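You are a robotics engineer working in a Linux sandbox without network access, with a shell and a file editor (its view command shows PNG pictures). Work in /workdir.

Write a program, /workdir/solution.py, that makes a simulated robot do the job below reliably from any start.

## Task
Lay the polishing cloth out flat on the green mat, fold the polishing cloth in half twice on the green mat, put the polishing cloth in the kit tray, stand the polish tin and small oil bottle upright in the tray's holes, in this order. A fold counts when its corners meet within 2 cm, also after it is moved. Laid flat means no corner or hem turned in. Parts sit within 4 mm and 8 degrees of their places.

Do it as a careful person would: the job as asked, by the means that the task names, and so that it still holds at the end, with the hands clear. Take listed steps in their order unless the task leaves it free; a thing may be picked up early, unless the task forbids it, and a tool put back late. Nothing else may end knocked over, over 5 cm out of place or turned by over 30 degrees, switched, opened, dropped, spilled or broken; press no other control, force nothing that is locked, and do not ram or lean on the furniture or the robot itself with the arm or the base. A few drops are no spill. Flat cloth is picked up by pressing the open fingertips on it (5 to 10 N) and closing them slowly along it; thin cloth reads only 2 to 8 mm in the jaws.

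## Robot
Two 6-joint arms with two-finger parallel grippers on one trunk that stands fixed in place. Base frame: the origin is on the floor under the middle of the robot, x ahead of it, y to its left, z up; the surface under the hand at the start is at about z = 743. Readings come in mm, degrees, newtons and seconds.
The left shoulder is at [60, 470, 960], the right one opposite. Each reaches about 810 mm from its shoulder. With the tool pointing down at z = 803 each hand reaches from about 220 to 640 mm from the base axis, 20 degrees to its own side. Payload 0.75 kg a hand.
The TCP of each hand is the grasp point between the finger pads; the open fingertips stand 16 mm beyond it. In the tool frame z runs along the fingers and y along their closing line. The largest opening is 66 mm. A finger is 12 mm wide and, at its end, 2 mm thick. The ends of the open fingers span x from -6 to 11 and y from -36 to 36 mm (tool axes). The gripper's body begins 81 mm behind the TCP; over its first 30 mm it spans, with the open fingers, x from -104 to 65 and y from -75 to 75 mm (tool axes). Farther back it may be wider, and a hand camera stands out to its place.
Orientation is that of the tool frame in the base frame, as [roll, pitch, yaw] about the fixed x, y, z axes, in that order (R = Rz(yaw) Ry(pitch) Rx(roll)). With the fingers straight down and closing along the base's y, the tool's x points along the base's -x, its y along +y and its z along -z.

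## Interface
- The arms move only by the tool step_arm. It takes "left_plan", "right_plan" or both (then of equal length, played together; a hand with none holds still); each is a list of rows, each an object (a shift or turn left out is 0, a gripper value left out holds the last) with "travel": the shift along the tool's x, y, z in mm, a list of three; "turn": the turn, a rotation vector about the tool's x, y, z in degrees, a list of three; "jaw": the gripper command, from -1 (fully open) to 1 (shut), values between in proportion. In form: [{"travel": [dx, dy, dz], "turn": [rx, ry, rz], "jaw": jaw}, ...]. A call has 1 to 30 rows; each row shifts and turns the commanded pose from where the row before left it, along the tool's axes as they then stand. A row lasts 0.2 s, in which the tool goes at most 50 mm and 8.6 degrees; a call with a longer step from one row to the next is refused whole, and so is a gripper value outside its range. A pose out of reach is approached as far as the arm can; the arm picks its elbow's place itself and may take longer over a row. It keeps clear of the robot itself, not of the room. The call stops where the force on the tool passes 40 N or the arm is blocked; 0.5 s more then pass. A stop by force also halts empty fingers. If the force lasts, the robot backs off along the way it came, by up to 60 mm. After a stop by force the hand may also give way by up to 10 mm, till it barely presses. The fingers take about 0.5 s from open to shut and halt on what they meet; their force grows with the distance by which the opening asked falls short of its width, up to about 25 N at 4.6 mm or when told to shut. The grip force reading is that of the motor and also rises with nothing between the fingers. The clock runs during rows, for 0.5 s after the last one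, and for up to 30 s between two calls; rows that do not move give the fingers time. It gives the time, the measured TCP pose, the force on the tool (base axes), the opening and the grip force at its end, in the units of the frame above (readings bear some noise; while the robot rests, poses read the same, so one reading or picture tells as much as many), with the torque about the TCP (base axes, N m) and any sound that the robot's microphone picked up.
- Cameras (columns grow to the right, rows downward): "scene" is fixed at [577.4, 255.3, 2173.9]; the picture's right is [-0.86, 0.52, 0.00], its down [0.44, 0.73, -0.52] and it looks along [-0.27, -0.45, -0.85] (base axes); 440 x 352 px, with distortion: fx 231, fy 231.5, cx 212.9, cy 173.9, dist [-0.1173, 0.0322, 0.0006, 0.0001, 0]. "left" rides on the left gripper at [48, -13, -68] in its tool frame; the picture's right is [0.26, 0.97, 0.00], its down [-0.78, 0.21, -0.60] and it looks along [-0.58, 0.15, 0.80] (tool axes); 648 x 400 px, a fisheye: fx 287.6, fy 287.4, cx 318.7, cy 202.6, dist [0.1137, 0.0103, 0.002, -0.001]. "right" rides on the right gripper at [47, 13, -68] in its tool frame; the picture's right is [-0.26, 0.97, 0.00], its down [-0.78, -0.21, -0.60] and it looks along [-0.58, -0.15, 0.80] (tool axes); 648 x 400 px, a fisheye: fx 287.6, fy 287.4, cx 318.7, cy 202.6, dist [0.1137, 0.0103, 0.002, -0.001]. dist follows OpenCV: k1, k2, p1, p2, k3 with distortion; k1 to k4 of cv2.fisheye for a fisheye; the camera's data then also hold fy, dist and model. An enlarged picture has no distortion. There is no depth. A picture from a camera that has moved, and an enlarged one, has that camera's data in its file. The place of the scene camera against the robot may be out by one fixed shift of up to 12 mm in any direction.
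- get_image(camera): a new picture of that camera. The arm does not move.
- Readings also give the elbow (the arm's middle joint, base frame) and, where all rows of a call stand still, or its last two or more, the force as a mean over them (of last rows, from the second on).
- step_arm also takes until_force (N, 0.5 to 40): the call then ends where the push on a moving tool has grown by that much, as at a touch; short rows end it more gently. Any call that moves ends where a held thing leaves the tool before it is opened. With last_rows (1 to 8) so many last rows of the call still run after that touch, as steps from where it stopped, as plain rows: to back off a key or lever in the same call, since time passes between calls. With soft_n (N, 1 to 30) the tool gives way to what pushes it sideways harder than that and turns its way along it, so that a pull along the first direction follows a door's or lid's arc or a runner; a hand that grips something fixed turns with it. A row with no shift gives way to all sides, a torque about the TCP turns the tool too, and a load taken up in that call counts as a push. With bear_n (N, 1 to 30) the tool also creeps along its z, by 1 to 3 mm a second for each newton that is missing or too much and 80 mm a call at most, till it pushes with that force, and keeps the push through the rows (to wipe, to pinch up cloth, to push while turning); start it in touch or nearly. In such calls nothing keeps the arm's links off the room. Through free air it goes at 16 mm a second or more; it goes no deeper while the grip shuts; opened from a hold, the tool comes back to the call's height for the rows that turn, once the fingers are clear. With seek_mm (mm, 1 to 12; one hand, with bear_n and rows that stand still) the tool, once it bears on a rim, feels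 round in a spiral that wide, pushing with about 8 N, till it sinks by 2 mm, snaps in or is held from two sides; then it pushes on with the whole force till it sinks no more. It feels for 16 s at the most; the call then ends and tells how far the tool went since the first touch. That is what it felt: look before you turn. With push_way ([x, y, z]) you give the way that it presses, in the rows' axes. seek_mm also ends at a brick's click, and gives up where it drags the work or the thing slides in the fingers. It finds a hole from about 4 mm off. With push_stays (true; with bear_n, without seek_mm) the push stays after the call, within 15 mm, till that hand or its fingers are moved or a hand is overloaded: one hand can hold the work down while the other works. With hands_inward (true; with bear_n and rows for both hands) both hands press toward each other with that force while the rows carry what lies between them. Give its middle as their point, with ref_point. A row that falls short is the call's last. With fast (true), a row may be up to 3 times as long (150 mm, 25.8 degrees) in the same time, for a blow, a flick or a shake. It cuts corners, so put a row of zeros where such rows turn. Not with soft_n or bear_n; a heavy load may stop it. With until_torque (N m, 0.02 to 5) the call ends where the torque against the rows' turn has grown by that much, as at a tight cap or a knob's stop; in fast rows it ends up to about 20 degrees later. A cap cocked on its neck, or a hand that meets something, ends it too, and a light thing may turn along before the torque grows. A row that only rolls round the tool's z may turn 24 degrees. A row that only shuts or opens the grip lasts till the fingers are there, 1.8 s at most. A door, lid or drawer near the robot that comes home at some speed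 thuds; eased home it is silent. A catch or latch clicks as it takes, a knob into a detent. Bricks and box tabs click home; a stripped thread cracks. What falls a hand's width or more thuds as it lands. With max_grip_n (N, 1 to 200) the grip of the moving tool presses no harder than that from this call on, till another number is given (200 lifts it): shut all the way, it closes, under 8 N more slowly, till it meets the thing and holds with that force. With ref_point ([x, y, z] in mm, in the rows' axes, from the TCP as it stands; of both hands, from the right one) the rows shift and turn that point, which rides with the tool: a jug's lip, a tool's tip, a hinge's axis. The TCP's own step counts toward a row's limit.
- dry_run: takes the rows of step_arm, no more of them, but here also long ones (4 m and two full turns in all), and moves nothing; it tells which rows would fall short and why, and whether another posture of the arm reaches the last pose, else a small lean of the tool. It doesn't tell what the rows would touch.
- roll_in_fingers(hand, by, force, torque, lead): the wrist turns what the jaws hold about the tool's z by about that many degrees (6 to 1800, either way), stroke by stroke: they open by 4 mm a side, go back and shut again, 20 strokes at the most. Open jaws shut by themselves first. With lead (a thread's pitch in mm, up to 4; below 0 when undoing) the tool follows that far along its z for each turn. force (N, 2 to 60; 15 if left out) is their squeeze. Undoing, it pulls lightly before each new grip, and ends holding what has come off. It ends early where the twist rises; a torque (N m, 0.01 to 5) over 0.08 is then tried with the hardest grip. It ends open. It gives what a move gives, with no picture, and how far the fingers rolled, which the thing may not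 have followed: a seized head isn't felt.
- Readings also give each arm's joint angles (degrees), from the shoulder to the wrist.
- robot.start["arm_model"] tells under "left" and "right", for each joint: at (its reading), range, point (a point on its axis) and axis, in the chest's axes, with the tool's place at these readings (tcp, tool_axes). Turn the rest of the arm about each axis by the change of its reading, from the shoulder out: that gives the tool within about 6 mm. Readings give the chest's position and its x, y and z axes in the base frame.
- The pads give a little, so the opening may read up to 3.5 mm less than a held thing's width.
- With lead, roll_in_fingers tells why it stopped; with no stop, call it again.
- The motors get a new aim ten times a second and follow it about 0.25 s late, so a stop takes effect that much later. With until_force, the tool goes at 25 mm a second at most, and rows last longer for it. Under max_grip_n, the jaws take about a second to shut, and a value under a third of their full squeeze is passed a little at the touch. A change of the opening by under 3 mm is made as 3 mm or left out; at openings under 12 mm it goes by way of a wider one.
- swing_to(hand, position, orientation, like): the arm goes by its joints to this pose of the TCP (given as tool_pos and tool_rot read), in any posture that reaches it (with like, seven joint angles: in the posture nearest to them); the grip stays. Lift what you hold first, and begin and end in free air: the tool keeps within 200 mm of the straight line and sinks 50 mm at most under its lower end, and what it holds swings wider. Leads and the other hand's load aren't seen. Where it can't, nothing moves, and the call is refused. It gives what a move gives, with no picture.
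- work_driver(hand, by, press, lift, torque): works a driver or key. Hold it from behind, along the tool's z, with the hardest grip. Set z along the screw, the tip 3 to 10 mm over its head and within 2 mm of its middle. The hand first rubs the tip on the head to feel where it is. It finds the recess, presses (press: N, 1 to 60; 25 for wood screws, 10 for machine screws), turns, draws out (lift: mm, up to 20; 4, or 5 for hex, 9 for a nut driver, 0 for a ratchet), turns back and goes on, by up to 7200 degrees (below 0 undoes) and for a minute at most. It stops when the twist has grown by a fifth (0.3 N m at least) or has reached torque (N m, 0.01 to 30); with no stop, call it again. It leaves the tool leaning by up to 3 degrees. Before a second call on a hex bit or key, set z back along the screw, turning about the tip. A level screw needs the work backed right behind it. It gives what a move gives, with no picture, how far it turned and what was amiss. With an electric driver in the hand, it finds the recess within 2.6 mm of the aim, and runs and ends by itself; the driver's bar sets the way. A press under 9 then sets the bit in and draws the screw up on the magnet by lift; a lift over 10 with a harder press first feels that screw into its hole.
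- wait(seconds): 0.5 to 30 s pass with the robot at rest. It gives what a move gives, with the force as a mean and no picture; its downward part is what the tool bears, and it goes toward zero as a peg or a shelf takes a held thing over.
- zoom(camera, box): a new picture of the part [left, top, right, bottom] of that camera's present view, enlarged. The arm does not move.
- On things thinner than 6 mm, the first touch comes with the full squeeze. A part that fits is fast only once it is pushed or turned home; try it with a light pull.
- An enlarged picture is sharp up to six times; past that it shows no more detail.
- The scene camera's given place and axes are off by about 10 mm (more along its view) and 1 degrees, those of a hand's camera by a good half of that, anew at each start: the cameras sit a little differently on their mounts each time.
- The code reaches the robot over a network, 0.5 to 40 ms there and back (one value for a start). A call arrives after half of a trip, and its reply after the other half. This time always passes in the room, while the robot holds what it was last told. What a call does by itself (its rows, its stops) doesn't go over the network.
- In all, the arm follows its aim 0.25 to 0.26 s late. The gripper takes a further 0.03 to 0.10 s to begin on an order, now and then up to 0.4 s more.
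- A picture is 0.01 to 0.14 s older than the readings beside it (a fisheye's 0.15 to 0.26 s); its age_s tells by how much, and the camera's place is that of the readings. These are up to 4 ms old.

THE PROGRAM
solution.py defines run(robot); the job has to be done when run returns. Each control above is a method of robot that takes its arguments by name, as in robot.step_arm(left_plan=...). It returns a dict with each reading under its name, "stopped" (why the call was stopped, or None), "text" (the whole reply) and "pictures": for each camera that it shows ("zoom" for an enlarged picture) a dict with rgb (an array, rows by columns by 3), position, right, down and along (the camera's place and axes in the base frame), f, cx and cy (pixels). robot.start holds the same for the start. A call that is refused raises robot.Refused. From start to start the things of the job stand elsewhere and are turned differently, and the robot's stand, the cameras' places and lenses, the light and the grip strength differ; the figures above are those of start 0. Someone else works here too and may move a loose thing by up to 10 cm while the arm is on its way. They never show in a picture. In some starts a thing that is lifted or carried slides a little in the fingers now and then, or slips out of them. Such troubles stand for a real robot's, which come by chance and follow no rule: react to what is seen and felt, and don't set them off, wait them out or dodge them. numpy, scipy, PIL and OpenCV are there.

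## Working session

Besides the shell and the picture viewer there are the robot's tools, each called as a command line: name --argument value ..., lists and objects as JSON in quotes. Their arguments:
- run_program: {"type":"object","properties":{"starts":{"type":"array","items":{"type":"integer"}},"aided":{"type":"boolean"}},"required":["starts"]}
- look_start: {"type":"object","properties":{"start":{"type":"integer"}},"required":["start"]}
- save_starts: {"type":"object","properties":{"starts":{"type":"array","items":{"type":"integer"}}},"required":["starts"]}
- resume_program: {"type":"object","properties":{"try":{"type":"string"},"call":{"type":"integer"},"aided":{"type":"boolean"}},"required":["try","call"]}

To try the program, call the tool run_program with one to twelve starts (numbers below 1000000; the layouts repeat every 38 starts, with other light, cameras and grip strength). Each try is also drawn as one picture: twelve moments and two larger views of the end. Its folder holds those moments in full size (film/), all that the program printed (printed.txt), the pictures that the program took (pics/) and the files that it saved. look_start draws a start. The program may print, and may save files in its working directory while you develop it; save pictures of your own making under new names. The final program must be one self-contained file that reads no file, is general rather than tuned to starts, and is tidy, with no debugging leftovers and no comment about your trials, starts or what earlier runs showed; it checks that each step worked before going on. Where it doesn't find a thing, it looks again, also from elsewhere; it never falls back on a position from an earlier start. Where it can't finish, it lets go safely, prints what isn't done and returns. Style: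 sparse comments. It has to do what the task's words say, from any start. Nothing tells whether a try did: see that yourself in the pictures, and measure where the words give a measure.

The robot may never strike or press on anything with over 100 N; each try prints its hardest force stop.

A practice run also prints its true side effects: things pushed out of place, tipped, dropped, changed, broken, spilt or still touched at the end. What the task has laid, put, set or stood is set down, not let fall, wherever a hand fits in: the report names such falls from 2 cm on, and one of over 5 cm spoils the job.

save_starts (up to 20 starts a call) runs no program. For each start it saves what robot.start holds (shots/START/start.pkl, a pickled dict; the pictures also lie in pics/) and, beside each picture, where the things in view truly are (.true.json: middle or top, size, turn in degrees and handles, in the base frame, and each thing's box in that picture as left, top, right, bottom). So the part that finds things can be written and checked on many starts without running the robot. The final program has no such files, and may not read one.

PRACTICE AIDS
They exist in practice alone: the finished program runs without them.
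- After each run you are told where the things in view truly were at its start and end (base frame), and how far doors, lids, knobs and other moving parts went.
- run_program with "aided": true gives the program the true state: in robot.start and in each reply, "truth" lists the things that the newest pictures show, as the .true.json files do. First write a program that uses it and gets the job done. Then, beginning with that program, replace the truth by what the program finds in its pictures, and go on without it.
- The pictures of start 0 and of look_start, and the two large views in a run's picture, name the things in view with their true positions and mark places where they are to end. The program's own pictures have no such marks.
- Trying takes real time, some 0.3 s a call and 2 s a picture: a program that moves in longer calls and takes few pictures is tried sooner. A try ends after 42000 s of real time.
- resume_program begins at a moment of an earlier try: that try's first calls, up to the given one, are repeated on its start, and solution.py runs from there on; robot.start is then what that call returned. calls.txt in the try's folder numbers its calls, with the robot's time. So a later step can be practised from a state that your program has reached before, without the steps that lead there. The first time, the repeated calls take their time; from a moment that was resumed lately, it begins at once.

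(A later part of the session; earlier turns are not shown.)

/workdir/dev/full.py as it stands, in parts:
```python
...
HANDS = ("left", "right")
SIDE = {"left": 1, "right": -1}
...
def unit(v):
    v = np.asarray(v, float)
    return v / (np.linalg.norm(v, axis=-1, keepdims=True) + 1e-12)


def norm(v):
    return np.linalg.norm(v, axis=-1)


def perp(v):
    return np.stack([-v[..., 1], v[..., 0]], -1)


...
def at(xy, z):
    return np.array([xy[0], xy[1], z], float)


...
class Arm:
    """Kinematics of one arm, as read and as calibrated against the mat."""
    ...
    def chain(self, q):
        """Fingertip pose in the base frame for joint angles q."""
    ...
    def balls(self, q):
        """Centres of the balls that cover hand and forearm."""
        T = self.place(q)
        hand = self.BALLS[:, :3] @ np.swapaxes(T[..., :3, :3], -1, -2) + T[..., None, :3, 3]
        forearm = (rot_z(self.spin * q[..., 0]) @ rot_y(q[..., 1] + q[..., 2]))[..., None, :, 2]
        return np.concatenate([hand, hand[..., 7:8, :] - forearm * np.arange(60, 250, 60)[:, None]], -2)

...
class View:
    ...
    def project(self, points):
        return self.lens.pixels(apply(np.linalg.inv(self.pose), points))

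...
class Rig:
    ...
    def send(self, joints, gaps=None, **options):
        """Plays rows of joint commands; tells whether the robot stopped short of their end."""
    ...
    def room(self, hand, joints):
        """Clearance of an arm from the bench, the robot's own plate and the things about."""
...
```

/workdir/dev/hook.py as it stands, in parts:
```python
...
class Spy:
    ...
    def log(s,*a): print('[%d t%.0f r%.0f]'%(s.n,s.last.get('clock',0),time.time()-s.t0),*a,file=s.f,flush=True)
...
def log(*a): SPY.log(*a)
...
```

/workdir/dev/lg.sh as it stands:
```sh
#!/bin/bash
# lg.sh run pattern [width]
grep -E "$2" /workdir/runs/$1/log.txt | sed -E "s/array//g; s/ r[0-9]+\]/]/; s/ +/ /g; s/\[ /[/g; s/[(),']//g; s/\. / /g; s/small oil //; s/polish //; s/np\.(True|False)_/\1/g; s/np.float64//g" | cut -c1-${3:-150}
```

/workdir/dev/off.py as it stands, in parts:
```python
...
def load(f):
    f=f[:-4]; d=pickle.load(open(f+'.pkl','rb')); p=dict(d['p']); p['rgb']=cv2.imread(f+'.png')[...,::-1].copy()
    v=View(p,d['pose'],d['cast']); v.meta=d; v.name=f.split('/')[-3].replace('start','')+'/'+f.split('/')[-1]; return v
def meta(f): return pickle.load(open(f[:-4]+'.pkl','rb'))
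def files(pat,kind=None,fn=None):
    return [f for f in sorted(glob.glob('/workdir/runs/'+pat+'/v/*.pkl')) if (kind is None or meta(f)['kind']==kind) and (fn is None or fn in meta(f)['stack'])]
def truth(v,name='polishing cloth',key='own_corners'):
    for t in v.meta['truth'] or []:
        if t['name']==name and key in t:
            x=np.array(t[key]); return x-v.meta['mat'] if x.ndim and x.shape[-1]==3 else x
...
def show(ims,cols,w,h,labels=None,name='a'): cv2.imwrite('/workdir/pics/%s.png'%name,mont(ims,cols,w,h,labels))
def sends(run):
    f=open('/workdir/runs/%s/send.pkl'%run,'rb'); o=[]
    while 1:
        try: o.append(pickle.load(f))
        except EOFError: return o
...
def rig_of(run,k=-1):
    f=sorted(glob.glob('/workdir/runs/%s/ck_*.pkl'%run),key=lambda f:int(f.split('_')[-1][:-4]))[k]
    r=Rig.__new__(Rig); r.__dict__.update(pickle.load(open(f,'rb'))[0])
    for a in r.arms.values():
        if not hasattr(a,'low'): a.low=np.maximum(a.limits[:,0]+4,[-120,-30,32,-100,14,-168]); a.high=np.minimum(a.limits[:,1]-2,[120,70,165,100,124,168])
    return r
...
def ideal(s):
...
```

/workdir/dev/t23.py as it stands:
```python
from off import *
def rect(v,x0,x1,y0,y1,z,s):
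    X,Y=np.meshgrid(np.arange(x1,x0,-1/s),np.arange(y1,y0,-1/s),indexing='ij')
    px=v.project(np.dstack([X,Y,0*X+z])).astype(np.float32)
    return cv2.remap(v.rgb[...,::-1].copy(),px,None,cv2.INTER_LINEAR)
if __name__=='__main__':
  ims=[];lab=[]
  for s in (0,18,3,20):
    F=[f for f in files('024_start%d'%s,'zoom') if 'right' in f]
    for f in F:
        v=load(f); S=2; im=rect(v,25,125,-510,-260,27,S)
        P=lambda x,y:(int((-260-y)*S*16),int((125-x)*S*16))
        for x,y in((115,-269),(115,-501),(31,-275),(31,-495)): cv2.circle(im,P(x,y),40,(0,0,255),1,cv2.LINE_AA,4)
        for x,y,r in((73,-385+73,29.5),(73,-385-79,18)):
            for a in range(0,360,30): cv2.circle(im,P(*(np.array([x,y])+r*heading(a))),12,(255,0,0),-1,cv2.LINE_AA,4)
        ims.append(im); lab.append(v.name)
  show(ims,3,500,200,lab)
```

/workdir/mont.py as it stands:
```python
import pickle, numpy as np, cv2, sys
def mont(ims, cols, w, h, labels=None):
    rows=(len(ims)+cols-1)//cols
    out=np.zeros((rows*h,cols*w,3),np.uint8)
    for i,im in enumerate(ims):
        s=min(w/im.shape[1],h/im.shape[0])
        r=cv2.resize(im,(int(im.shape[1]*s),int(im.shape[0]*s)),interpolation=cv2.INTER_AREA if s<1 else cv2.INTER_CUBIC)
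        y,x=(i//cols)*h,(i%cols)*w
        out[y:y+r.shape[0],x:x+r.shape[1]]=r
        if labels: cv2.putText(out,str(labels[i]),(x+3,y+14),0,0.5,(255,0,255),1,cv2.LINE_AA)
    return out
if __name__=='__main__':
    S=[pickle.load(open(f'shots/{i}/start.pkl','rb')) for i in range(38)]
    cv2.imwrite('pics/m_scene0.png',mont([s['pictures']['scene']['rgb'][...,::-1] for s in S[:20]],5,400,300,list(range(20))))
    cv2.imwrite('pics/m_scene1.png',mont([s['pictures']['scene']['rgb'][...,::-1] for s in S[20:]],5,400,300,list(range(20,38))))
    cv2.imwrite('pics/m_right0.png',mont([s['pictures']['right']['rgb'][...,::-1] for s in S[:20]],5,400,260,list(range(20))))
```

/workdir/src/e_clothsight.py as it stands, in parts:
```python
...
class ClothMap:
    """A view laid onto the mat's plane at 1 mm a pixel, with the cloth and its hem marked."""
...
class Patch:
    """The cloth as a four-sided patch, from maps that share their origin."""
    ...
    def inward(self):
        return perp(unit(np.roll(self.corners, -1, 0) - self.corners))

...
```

View /workdir/pics/a.png

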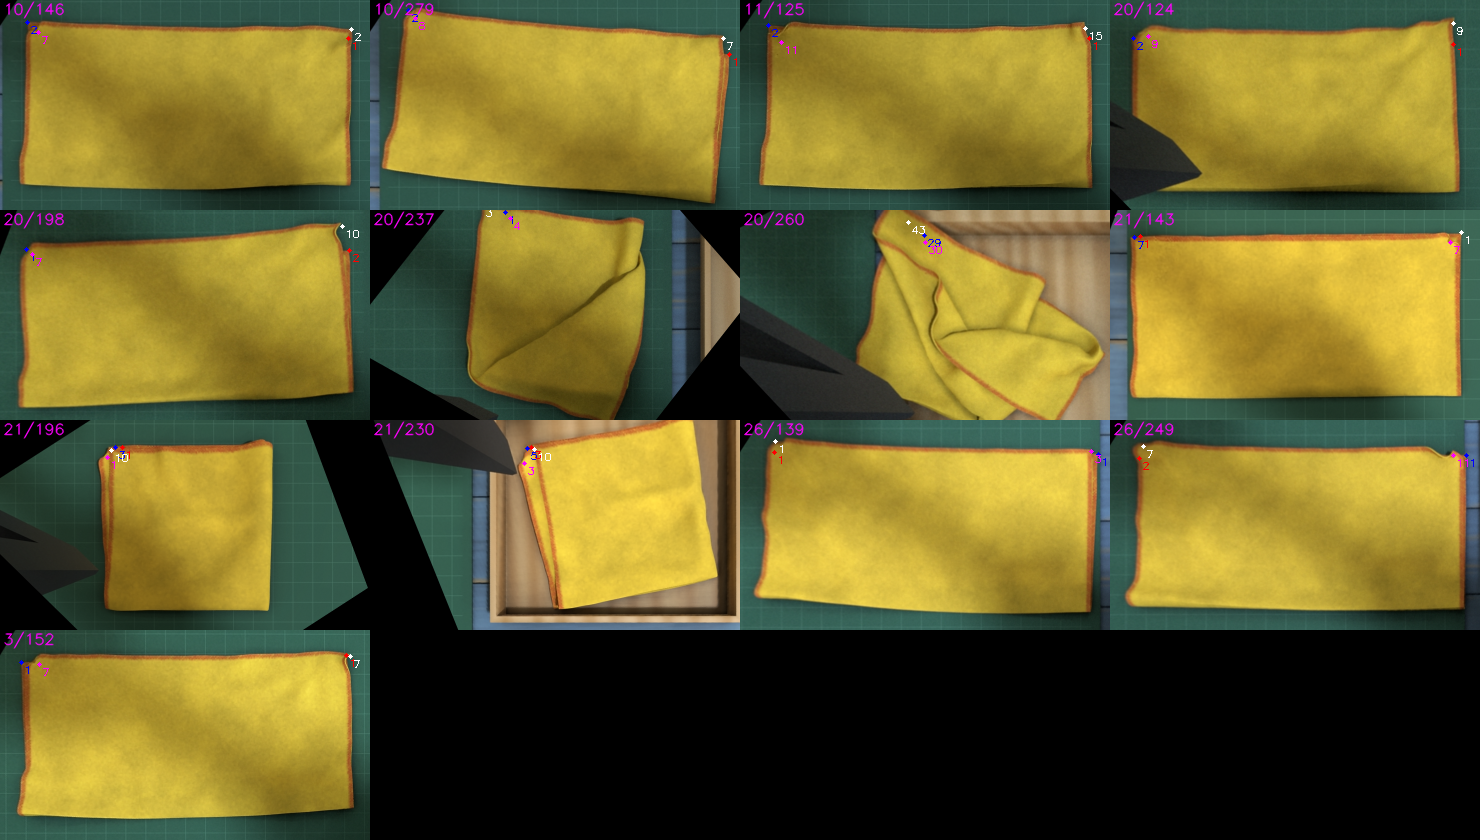

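```bash
cd /workdir/dev && cat > t48.py <<'E'
from off import *
import re
np.set_printoptions(precision=0)
for run in sorted(sum([glob.glob('/workdir/runs/'+p) for p in sys.argv[1].split(',')],[])):
    run=os.path.basename(run); last=0
    for l in open('/workdir/runs/%s/log.txt'%run):
        m=re.match(r'\[(\d+) .*\] STOP.* row (\d+) .*(meet the \w+|force on|blocked)',l)
        if m and int(m[1])>last+3:
            n=last=int(m[1]); r=int(m[2]); rig=rig_of(run); S=sends(run); k=min(x['n'] for x in S if x['n']>=n)
            J={}
            for x in S:
                if x['n']<=k: J[x['h']]=x
            Q={h:x['rows'][min(r,len(x['rows']))-1] if x['n']==k else x['cmd'] for h,x in J.items()}
            L,R=(rig.arms[h].balls(Q[h]) for h in HANDS); G=norm(L[:,None]-R)-Arm.RADII-Arm.RADII[:,None]
            print(run,n,'row',r,'of',len(J['left']['rows']),m[3],J['left']['by'][-4:-2],'apart %.0f'%G.min(),np.array(np.unravel_index(G.argmin(),G.shape)))
            for h in HANDS: T=rig.arms[h].chain(Q[h]); print('   ',h[0],Q[h],'tip',T[:3,3],'x',T[:3,0]*10,'z',T[:3,2]*10,'room %.0f'%rig.room(h,Q[h]),'F',J[h]['F'])
E
python3 t48.py '039*,038*,035*' | sed 's/\. / /g; s/ \+/ /g; s/\.\]/]/g'; grep -n "STOP" ../runs/039_start3/log.txt | tail -2; sed -n 242,243p ../runs/039_start3/calls.txt | cut -c1-300
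```

```text
035_start2 350 row 8 of 29 blocked ['g', 'pinch'] apart -48 [3 8]
 l [52 31 52 8 90 33] tip [ 358 32 1012] x [-9 3 -0] z [ -0 -2 -10] room 244 F [-0 -1 -4]
 r [ 56 40 47 -8 101 -41] tip [374 -67 961] x [ 1 -10 2] z [ 0 -2 -10] room 207 F [ 1 2 -3]
035_start7 149 row 4 of 15 meet the other ['run', 'survey'] apart -20 [8 7]
 l [ 50 22 68 4 80 -34] tip [ 374 75 1004] x [-1 10 -2] z [ 1 -2 -10] room 236 F [-2 2 -3]
 r [ 52 46 42 -0 93 -13] tip [405 -35 922] x [-4 -9 0] z [ 0 -0 -10] room 214 F [6 8 1]
038_start20 160 row 6 of 32 meet the other ['g', 'pinch'] apart -42 [8 8]
 l [ 49 24 79 11 64 -57] tip [374 58 932] x [ 2 9 -3] z [ 0 -3 -10] room 192 F [ 1 1 -4]
 r [ 63 40 49 -11 89 38] tip [345 -6 942] x [-9 -4 -1] z [ 2 -1 -10] room 176 F [ 0 -1 3]
039_start10 147 row 20 of 30 meet the robot ['g', 'pinch'] apart 274 [5 9]
 l [ 80 56 56 -25 71 103] tip [245 -64 767] x [-9 -2 -4] z [ 4 1 -9] room -22 F [ 1 -3 -0]
 r [10 38 90 8 67 51] tip [ 465 -367 769] x [-7 7 2] z [ -3 1 -10] room -0 F [3 0 1]
039_start10 250 row 1 of 2 meet the robot ['g', 'pinch'] apart 81 [8 8]
 l [ 55 22 118 -1 38 -34] tip [273 173 768] x [-0 10 -0] z [ 0 -0 -10] room 25 F [-2 3 1]
 r [ 61 30 111 0 39 -28] tip [ 250 -129 743] x [ -0 -10 -0] z [ 0 0 -10] room -8 F [-2 -3 -1]
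039_start10 280 row 11 of 33 meet the other ['g', 'pinch'] apart -37 [5 4]
 l [61 31 61 -9 79 59] tip [353 12 971] x [-10 0 -2] z [ 2 -1 -10] room 206 F [ 3 -0 8]
 r [55 25 75 1 88 53] tip [ 310 -104 942] x [-10 -0 1] z [ -1 -1 -10] room 160 F [ 0 -2 -2]
039_start11 126 row 16 of 34 meet the other ['g', 'pinch'] apart -57 [5 4]
 l [ 63 38 65 -12 62 85] tip [362 -28 890] x [-9 -3 -2] z [ 3 -2 -9] room 148 F [-4 9 -3]
 r [56 29 82 -3 82 76] tip [ 310 -120 876] x [-9 3 0] z [ -1 -2 -10] room 124 F [ 4 -8 4]
039_start20 125 row 4 of 25 meet the other ['g', 'pinch'] apart -36 [1 8]
 l [58 25 47 -7 97 2] tip [ 346 51 1095] x [-6 8 -2] z [ 2 -1 -10] room 296 F [-3 4 -0]
 r [68 32 53 -4 86 29] tip [275 26 992] x [-8 -6 -2] z [ 1 1 -10] room 175 F [ 2 -9 2]
039_start3 153 row 10 of 34 meet the other ['g', 'pinch'] apart -29 [5 4]
 l [ 61 22 69 -15 85 55] tip [ 342 73 1002] x [-10 1 -3] z [ 3 1 -10] room 216 F [ 0 -0 2]
 r [59 31 60 1 95 39] tip [305 -54 969] x [-9 -3 1] z [ -1 -1 -10] room 175 F [0 1 3]
039_start3 242 row 16 of 17 force on ['run', 'survey'] apart 52 [7 8]
 l [ 60 12 88 -10 75 26] tip [307 107 977] x [-8 6 -2] z [ 2 -0 -10] room 173 F [ 1 -2 0]
 r [ 58 24 42 0 106 -13] tip [ 313 -64 1117] x [-3 -9 -1] z [ 1 1 -10] room 304 F [-1 -1 -1]
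88:[198 t260 r677] STOP step_arm stopped in row 2 (right hand): the held thing left the tool;
103:[242 t321 r946] STOP step_arm stopped in row 16 (right hand): the force on the tool passed
242 321.3 s step_arm
243 322.0 s swing_to
```

```bash
cd /workdir/dev && cat > t49.py <<'E'
# fold releases: tips, true corners before and after
from off import *
import re
np.set_printoptions(precision=0)
ims=[];lab=[]
for run in sorted(sum([glob.glob('/workdir/runs/'+p) for p in sys.argv[1].split(',')],[])):
    run=os.path.basename(run); F=files(run)
    for i,f in enumerate(F):
        m=meta(f)
        if m['stack'][-1:]==['rel_'] or 'rel_' in m['stack']:
            if 'fold' not in m['stack']: continue
            v=load(f); h=m['hand']; tip=m['arms'][h][0][:3,3]; C=truth(v)
            nx=[g for g in F[i:] if 'survey' in meta(g)['stack']]
            if not nx: continue
            D=truth(load(nx[0])); near=np.argsort(norm(C-tip)); near=near[norm(C-tip)[near]<45]
            if not len(near): continue
            near=near[np.argsort(C[near,2])]; b=C[near[0]]
            print(v.name[4:-3],'tip',tip-at(b,0),*['| %d %s>%s'%(k,C[k]-at(b,0),D[k]-at(b,0)) for k in near])
            u=v.project(tip).astype(int); ims.append(cv2.resize(v.rgb[u[1]-70:u[1]+50,u[0]-80:u[0]+80,::-1],None,fx=1.5,fy=1.5,interpolation=cv2.INTER_CUBIC)); lab.append(v.name[4:-3])
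show(ims,6,240,180,lab)
E
python3 t49.py '039*' | sed 's/\. / /g; s/ \+/ /g; s/\.\]/]/g; s/\[ /[/g'
```

```text
10/0137_l tip [-9 -7 10] | 0 [0 0 3]>[0 0 2] | 3 [-10 -13 10]>[-10 -11 7]
10/0138_ri tip [-7 5 9] | 1 [0 0 2]>[0 0 1] | 2 [-5 -3 17]>[9 -3 2]
10/0266_l tip [-11 -5 9] | 0 [0 0 3]>[0 0 2] | 3 [-12 -8 9]>[-8 -7 8]
10/0267_ri tip [-8 5 8] | 1 [0 0 1]>[-1 -1 1] | 2 [-4 8 16]>[15 5 7]
11/0112_l tip [-14 -9 10] | 0 [0 0 1]>[0 0 2] | 3 [-20 -13 4]>[-17 -13 11]
11/0113_ri tip [-11 8 9] | 1 [0 0 1]>[0 -1 1] | 2 [-9 3 17]>[10 3 15]
20/0111_l tip [-10 -6 9] | 0 [0 0 3]>[0 0 2] | 3 [-9 -18 16]>[2 -15 9]
20/0112_ri tip [-5 6 8] | 1 [0 0 1]>[0 -1 1] | 2 [-4 -4 10]>[21 -1 9]
20/0185_l tip [-7 -8 9] | 0 [0 0 1]>[0 0 1] | 3 [-8 -13 10]>[-5 -6 7]
20/0186_ri tip [-7 5 10] | 1 [0 0 5]>[0 -1 2] | 2 [-6 2 13]>[24 6 10]
20/0225_ri tip [-7 -4 9] | 0 [0 0 1]>[0 0 1] | 3 [-7 -3 4]>[-6 -5 4] | 2 [4 -12 18]>[8 23 3]
21/0130_l tip [-8 -0 8] | 1 [0 0 1]>[-1 0 1] | 0 [-8 5 11]>[-2 6 7]
21/0131_ri tip [-10 3 10] | 2 [0 0 1]>[0 0 1] | 3 [-11 12 9]>[-10 11 7]
21/0184_ri tip [-14 -8 14] | 0 [0 0 1]>[1 -1 3] | 1 [0 -7 1]>[1 -8 1] | 2 [-2 -10 14]>[-2 3 10] | 3 [-9 -9 18]>[-9 7 1]
26/0126_l tip [-1 -9 10] | 1 [0 0 1]>[2 -1 1] | 2 [2 -7 19]>[13 -2 1]
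26/0127_ri tip [-5 11 15] | 0 [0 0 1]>[0 0 1] | 3 [-3 13 24]>[3 7 3]
26/0236_l tip [-10 -7 10] | 1 [0 0 1]>[-2 1 2] | 2 [-7 -5 19]>[10 -3 7]
26/0237_ri tip [-13 11 10] | 0 [0 0 1]>[0 0 1] | 3 [-10 16 21]>[0 13 11]
3/0139_l tip [-11 -11 9] | 0 [0 0 1]>[0 0 1] | 3 [-10 -20 17]>[-2 -18 7]
3/0140_ri tip [-8 8 9] | 1 [0 0 1]>[-2 0 1] | 2 [-9 1 6]>[-3 -4 7]
3/0234_l tip [-7 -7 9] | 0 [0 0 2]>[0 0 1] | 3 [-9 -12 8]>[-9 -8 6]
3/0235_ri tip [-2 6 8] | 1 [0 0 1]>[1 1 1] | 2 [0 6 16]>[11 3 8]
```

View /workdir/pics/a.png

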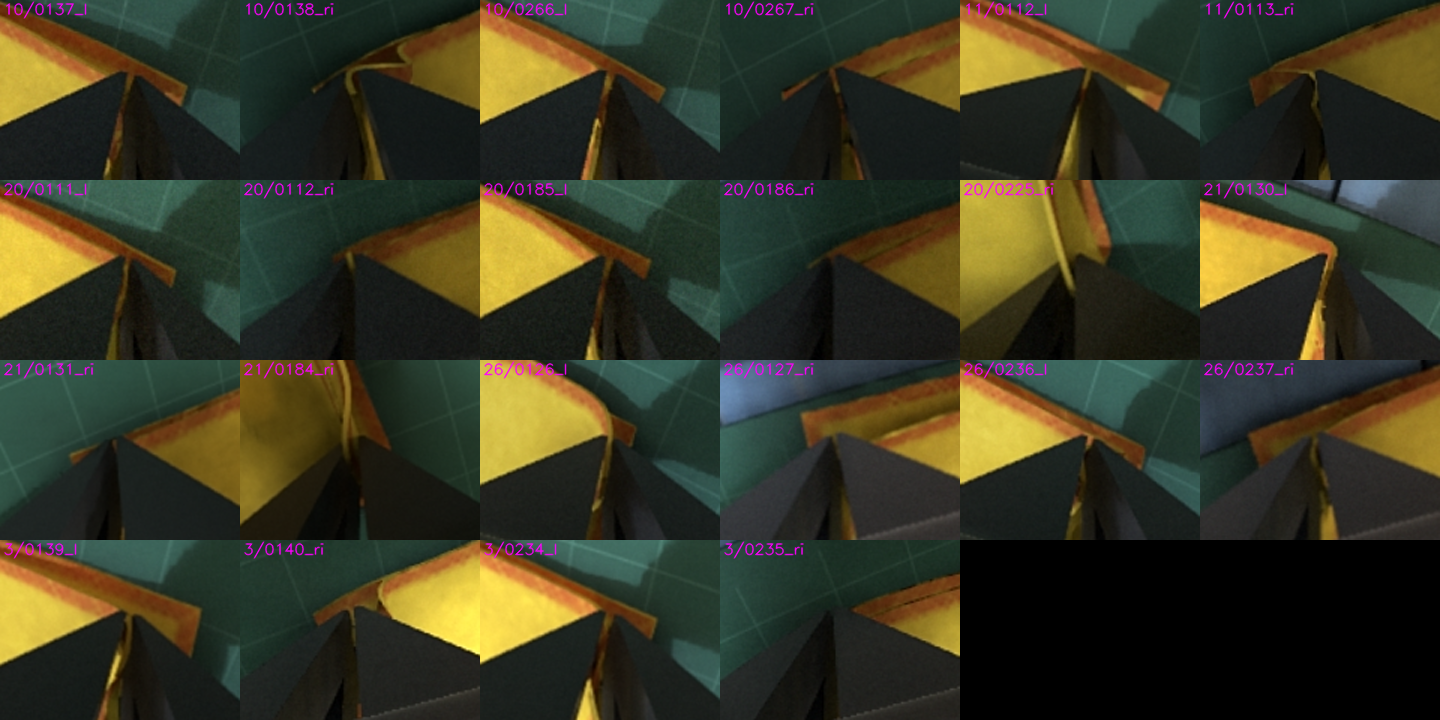

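```bash
cd /workdir/dev && cat > t41.py <<'E'
# corners after lay-outs: crops sorted by the pinch's distance from the corner (first pinch near that corner only)
from off import *
from t23 import rect
import re,ast
rows=[]
for run in sorted(sum([glob.glob('/workdir/runs/'+p) for p in sys.argv[1].split(',')],[])):
    run=os.path.basename(run)
    if not os.path.exists('/workdir/runs/%s/send.pkl'%run): continue
    S=sends(run); F=files(run,'zoom'); lay=None; used={}; Cs=None
    for l in open('/workdir/runs/%s/log.txt'%run):
        m=re.match(r'\[(\d+) .*\] lay_out \((np\.)?True',l)
        if m: lay=int(m[1])
        if '] pinch (' in l and Cs is not None:
            for p in re.findall(r"'[lr]', (\[.*?\])",l):
                d=norm(Cs-ast.literal_eval(p))
                if d.min()<45: used[d.argmin()]=used.get(d.argmin(),0)+1
        m=re.match(r'\[(\d+) .*\] patch u([\d.]+).* a(\d\.\d+)',l)
        if m and '[[' in l: Cs=np.array(ast.literal_eval(re.search(r'\[\[.*\]\]',l)[0]))
        if m and lay and float(m[3])>.9:
            n=int(m[1]); V=[load(f) for f in F if int(os.path.basename(f)[:4])<=n][-2:]; P=Patch([ClothMap(v) for v in V]); C=truth(V[1])
            for h,v in zip(HANDS,V):
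                x=[x for x in S if x['h']==h and x['n']<=lay and 'carry' in x['by']][-1]['P'][:2,3]
                i=np.argmin(norm(P.corners-x)); c=P.corners[i]; k=np.argmin(norm(C[:,:2]-c)); e=C[k][:2]-c
                if used.get(k,0)<=1 and abs((c-x)[1])<70: rows.append((k%2,abs((c-x)[1]),norm(e),C[k][2],rect(v,c[0]-15,c[0]+45,c[1]-50-SIDE[h]*35,c[1]+50-SIDE[h]*35,2,1.6)[:,::SIDE[h]].copy()))
        if m: lay=None
rows.sort(key=lambda r:r[:2]); show([r[4] for r in rows],9,160,96,['t%d %d e%d z%d'%r[:4] for r in rows])
E
python3 t41.py '03[1-9]*'
```

```text
(no output)
```

View /workdir/pics/a.png

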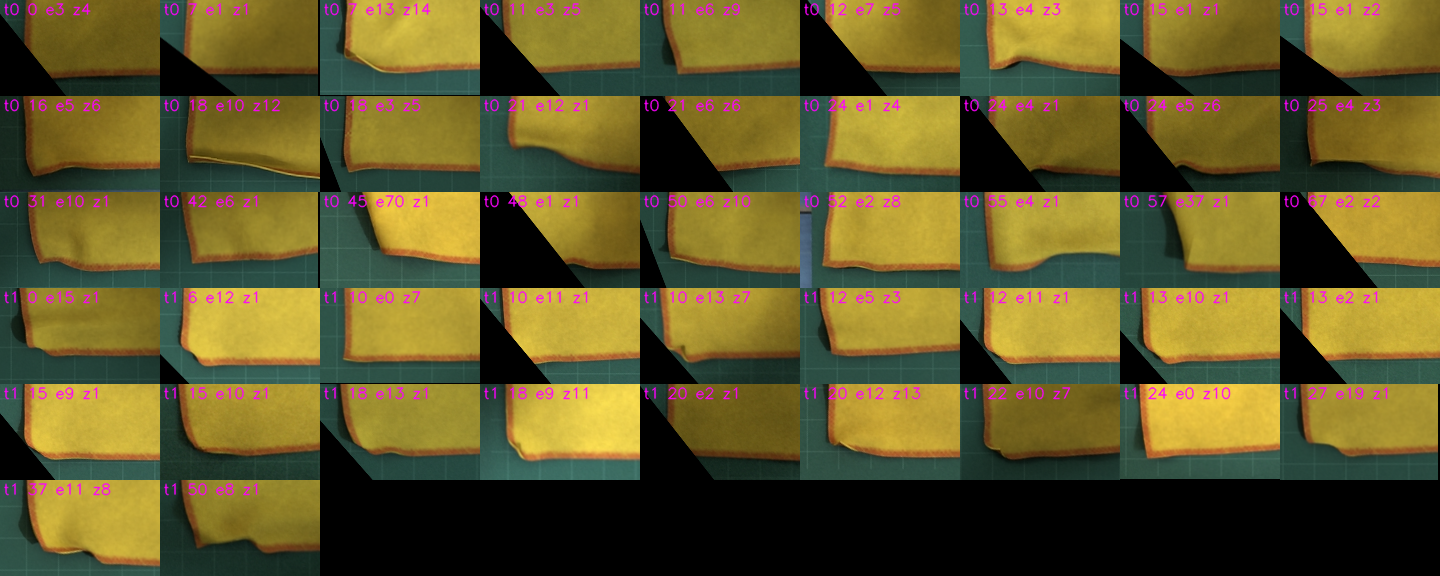

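```bash
cd /workdir/dev && cat > t50.py <<'E'
# per fold and side: reach of the lifted cloth, short at release, bottom length, true corner error
from off import *
R=[]
for run in sorted(sum([glob.glob('/workdir/runs/'+p) for p in sys.argv[1].split(',')],[])):
    run=os.path.basename(run); F=files(run); M=[meta(f) for f in F]
    for i,m in enumerate(M):
        if 'rel_' in m['stack'] and 'fold' in m['stack'] and m['hand']=='right':
            j=i-1
            while M[j-1]['stack'][-1]=='fold': j-=1
            Z=[k for k in range(i,len(F)) if M[k]['kind']=='zoom'][:2]
            if len(Z)<2 or Z[1]>i+12: continue
            tips=lambda m:np.array([m['arms'][h][0][:3,3] for h in HANDS]); tr=lambda k:truth(types.SimpleNamespace(meta=M[k]))
            T0,C0,T1,C1,C2=tips(M[j+1]),tr(j+1),tips(m),tr(i),tr(Z[1]); low=np.flatnonzero(C0[:,2]<60); hi=np.flatnonzero(C0[:,2]>60)
            if len(low)!=2: continue
            P=Patch([ClothMap(load(F[k])) for k in Z]); on0=-perp(unit(T0[0]-T0[1])); on=-perp(unit(T1[0]-T1[1])); k=np.argmax(P.inward@on); second=on[1]>.7
            for s in (0,1)[int(second):]:
                b=low if second else low[[np.argmin(norm(C0[low]-T0[s]))]]; t=hi if second else hi[[np.argmin(norm(C0[hi]-T0[s]))]]
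                B=(C2[b,:2]@on).max(); l=B-P.corners[[k,k-3][s]]@on; short=B-T1[s,:2]@on; D=((C0[b]-T0[s])[:,:2]@on0).max()
                R.append((second,D,short+2*(161-l))); print(run[9:],os.path.basename(F[i])[:4],'lr'[s],'F2'*int(second),'D%.0f short%.0f l%.0f bite%.0f'%(D,short,l,R[-1][2]),*['%d:%d,%d,%d'%(q,*((C2[q]-C2[b[0]])[:2]@np.c_[on,perp(on)]),C2[q,2]) for q in [*b[1:],*t]],end=' | ')
            print()
R=np.array(R); r=R[R[:,0]==0]; print(np.corrcoef(r[:,1:].T)[0,1],r[:,1:].mean(0),r[:,1:].std(0),r[:,1:].sum(1).std())
E
python3 t50.py '038*,039*'
```

```text
10 0108 l  D152 short10 l166 bite1 3:-9,-11,7 | 10 0108 r  D147 short3 l147 bite30 2:15,-3,3 | 
10 0173 l  D153 short9 l164 bite4 3:-6,-12,8 | 10 0173 r  D152 short1 l149 bite26 2:5,0,12 | 
11 0111 l  D154 short11 l162 bite8 3:-5,-11,9 | 11 0111 r  D149 short8 l148 bite33 2:3,-5,1 | 
11 0212 l  D153 short2 l156 bite13 3:0,-6,7 | 11 0212 r  D160 short-15 l149 bite9 2:23,7,11 | 
11 0266 r F2 D133 short-37 l128 bite29 3:-12,-2,7 1:60,31,8 2:63,4,16 | 
20 0095 l  D155 short11 l165 bite3 3:-9,-9,7 | 20 0095 r  D148 short10 l148 bite36 2:14,1,14 | 
20 0137 r F2 D143 short-22 l135 bite30 3:-6,12,7 1:38,40,9 2:45,18,4 | 
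20 0269 l  D159 short6 l159 bite10 3:1,-5,6 | 20 0269 r  D151 short9 l147 bite36 0:9,6,15 | 
20 0323 r F2 D146 short-24 l134 bite30 3:-1,2,3 0:49,22,2 1:46,51,4 | 
25 0177 l  D145 short11 l154 bite25 1:4,-3,2 | 25 0177 r  D142 short-2 l144 bite32 2:21,0,7 | 
28 0185 l  D154 short7 l161 bite7 0:3,4,4 | 28 0185 r  D156 short12 l164 bite6 3:-10,12,6 | 
28 0239 r F2 D146 short-27 l134 bite26 1:0,5,1 2:38,33,11 3:42,45,1 | 
28 0371 l  D145 short-6 l146 bite24 2:12,6,12 | 28 0371 r  D160 short9 l165 bite0 1:1,0,4 | 
28 0425 r F2 D140 short-35 l129 bite28 3:-4,15,1 0:46,22,5 1:60,20,5 | 
10 0138 l  D158 short9 l165 bite0 3:-9,-11,7 | 10 0138 r  D147 short7 l148 bite33 2:9,-2,2 | 
10 0267 l  D161 short10 l163 bite6 3:-7,-7,8 | 10 0267 r  D154 short8 l148 bite34 2:15,8,7 | 
11 0113 l  D153 short14 l163 bite9 3:-16,-13,11 | 11 0113 r  D153 short11 l149 bite36 2:9,4,15 | 
20 0112 l  D140 short10 l153 bite27 3:2,-14,9 | 20 0112 r  D146 short5 l148 bite31 2:20,0,9 | 
20 0186 l  D165 short7 l158 bite13 3:-4,-6,7 | 20 0186 r  D151 short7 l145 bite39 2:23,7,10 | 
20 0225 r F2 D133 short6 l146 bite35 3:-5,5,4 1:-138,195,5 2:23,-4,3 | 
21 0131 l  D159 short7 l162 bite6 0:0,6,7 | 21 0131 r  D159 short10 l163 bite6 3:-9,11,7 | 
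21 0184 r F2 D151 short7 l158 bite12 1:-6,0,1 2:4,2,10 3:8,9,1 | 
26 0127 l  D154 short3 l147 bite30 2:11,0,1 | 26 0127 r  D164 short5 l164 bite-1 3:2,7,3 | 
26 0237 l  D151 short8 l148 bite34 2:12,-3,7 | 26 0237 r  D139 short13 l156 bite23 3:0,12,11 | 
3 0140 l  D138 short11 l157 bite20 3:-2,-17,7 | 3 0140 r  D151 short6 l158 bite13 2:-1,-3,7 | 
-0.5937781314821823 [152.11  18.43] [ 6.49 13.02] 10.552581808086353
```

```bash
cd /workdir/dev && for s in 0 11 28; do ./lg.sh 039_start$s 'INFEAS|pinch' 230 | tail -2;  grep -A12 Traceback ../runs/039_start$s/log.txt | grep -o 'in [a-z_]*$' | tail -6 | tr '\n' ' '; echo; done; ./lg.sh 039_start28 '^\[(8[5-9]|9[0-9]|10[0-9]) ' 150; python3 - <<'E'
from off import *
r=ideal(0); print(r.arms['left'].low,r.arms['left'].high,r.arms['left'].links,r.arms['left'].crook)
E
```

```text
[163 t231] pinch False [35.0 1.5] [l [133 185 3] -80 29 r [122 -115 3] 78 29] W22
[164 t232] INFEASIBLE rows [0] of 1 apart 203 [left [153.2 185.1 70 ] [18.5 68.7 23.6 28.9 74.1 -66.7] m-8 r95]
in run in run in spread in let_down 
[277 t370] pinch False [35.0 2.2] [l [201 137 2] -80 11 r [194 -167 2] 80 11] W22
[278 t371] INFEASIBLE rows [0] of 1 apart 129 [left [216  138.8 70 ] [24.2 72.5 11.4 12.4 90.8 -53.9] m-21 r102]
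in run in run in spread in let_down 
[151 t203] pinch False [2.0 35.2] [l [170 187 3] -84 29 r [166 -110 3] 78 24] W22
[152 t204] INFEASIBLE rows [0] of 1 apart 188 [right [179.8 -119.1 70 ] [23.1 66.2 26.4 23  74.1 -57 ] m-6 r98]
in run in run in spread in let_down 
[87 t126] find_edge left [-1  0.1]
[88 t126] find_edge right [0.3 -1 ]
[91 t130] jaws [l [1.8 -0.2 1.2] [-1 -1 11.] 26.0 r [4.3 0.9 0.6] [-4 -2 10.] 26.0]
[92 t138] jaws [l [3.2 -1  1.3] [-5 1 11.] 0.0 r [2.4 3.4 0.8] [-8 -4 12.] 0.0]
[93 t138] jaws [l [3.1 -1  1.5] [-9 2 4.] 0.0 r [2.1 3  1.2] [-9 -4 4.] 0.0]
[96 t141] jaws [l [2.3 1.7 -1.3] [-11 4 2.] 26.0 r [-0.3 2.3 -2.6] [-5 -2 2.] 26.0]
[99 t144] find_edge left [13.3 -1 ]
[100 t144] find_edge right [12.1 0.1]
[103 t147] STOP short can: row 1 row 1: joint 2 at its end 1 is at the shoulder; short by 10.0 mm and 1.0 degrees
[105 t149] jaws [l [0.3 -0.7 1.2] [-12 4 1.] 28.8 r [-0.9 0.8 0.2] [-13 -5 3.] 28.8]
[106 t152] jaws [l [0.6 -2.3 -0.1] [5 -1 7.] 0.0 r [-3.5 0.8 -4.2] [2 1 8.] 0.0]
[107 t153] jaws [l [0.7 -1.9 0.1] [2 -1 0.] 0.0 r [-0.9 1.7 2.1] [-13 -6 3.] 0.0]
[-120.  -30.   32. -100.   14. -168.] [120.  68. 165. 100. 124. 168.] (np.float64(305.8186717648221), np.float64(299.98543297966984), np.float64(215.75299747438086)) 11.230934263108491
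```

```bash
cd /workdir/dev && cat > t51.py <<'E'
# pinch tries per hand: shift of the edge before each retry
import sys,glob,re,numpy as np,collections
for pat in sys.argv[1:]:
  out=collections.defaultdict(list)
  for d in sorted(glob.glob('/workdir/runs/'+pat)):
    S={'left':[],'right':[]}; pend=None; st=False
    for l in open(d+'/log.txt'):
        m=re.search(r"find_edge \('(\w+)', array\(\[(.*?),(.*?)\]",l)
        if m: S[m[1]].append(int(np.hypot(float(m[2]),float(m[3]))))
        st|='lifts_stack' in l
        if '] pinch (' in l: pend=(S,'True' in l,st); S={'left':[],'right':[]}; st=False
        m=re.search(r'\] (fold|lay_out|pack|trail|patch)',l)
        if m and pend:
            for h,v in pend[0].items():
                if v: out[(m[1].replace('patch','lay_out')+('2'+h if pend[2] else ''))].append(('/'.join(map(str,v[1:])) or '.')+('' if pend[1] or len(v)<4 else 'F'))
            pend=None
  for k,v in out.items(): print(pat,k,*v)
E
python3 t51.py '038*' '039*'
```

```text
038* lay_out . . . . 0 . 4 . 1 . . . . . . . 2 . 8 . . . . 0 . . 7 . . . 5 1 . . 9/4 . . . . 3/8 . 2 . . . . . 4 . 8
038* fold . 2/8 . . . 7 . 9/12 . . . . . . . . . .
038* fold2left . . . . . . .
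038* fold2right 13/11/9F 20 . 9 8/13/13F 11 10
038* trail . .
039* lay_out 7 5 . . 4 . 7/12/12 . 1 . 0/19/0F . . . 0 . . . . . . . 4 . 10 . . 2/0 9 . . .
039* fold 9 6/5/4 . 10/14 . 11 4 3 . . 5 . . 10/11 . 4/4 10/11/8 8 . 7/7
039* fold2left . 11
039* fold2right . .
039* pack . .
```

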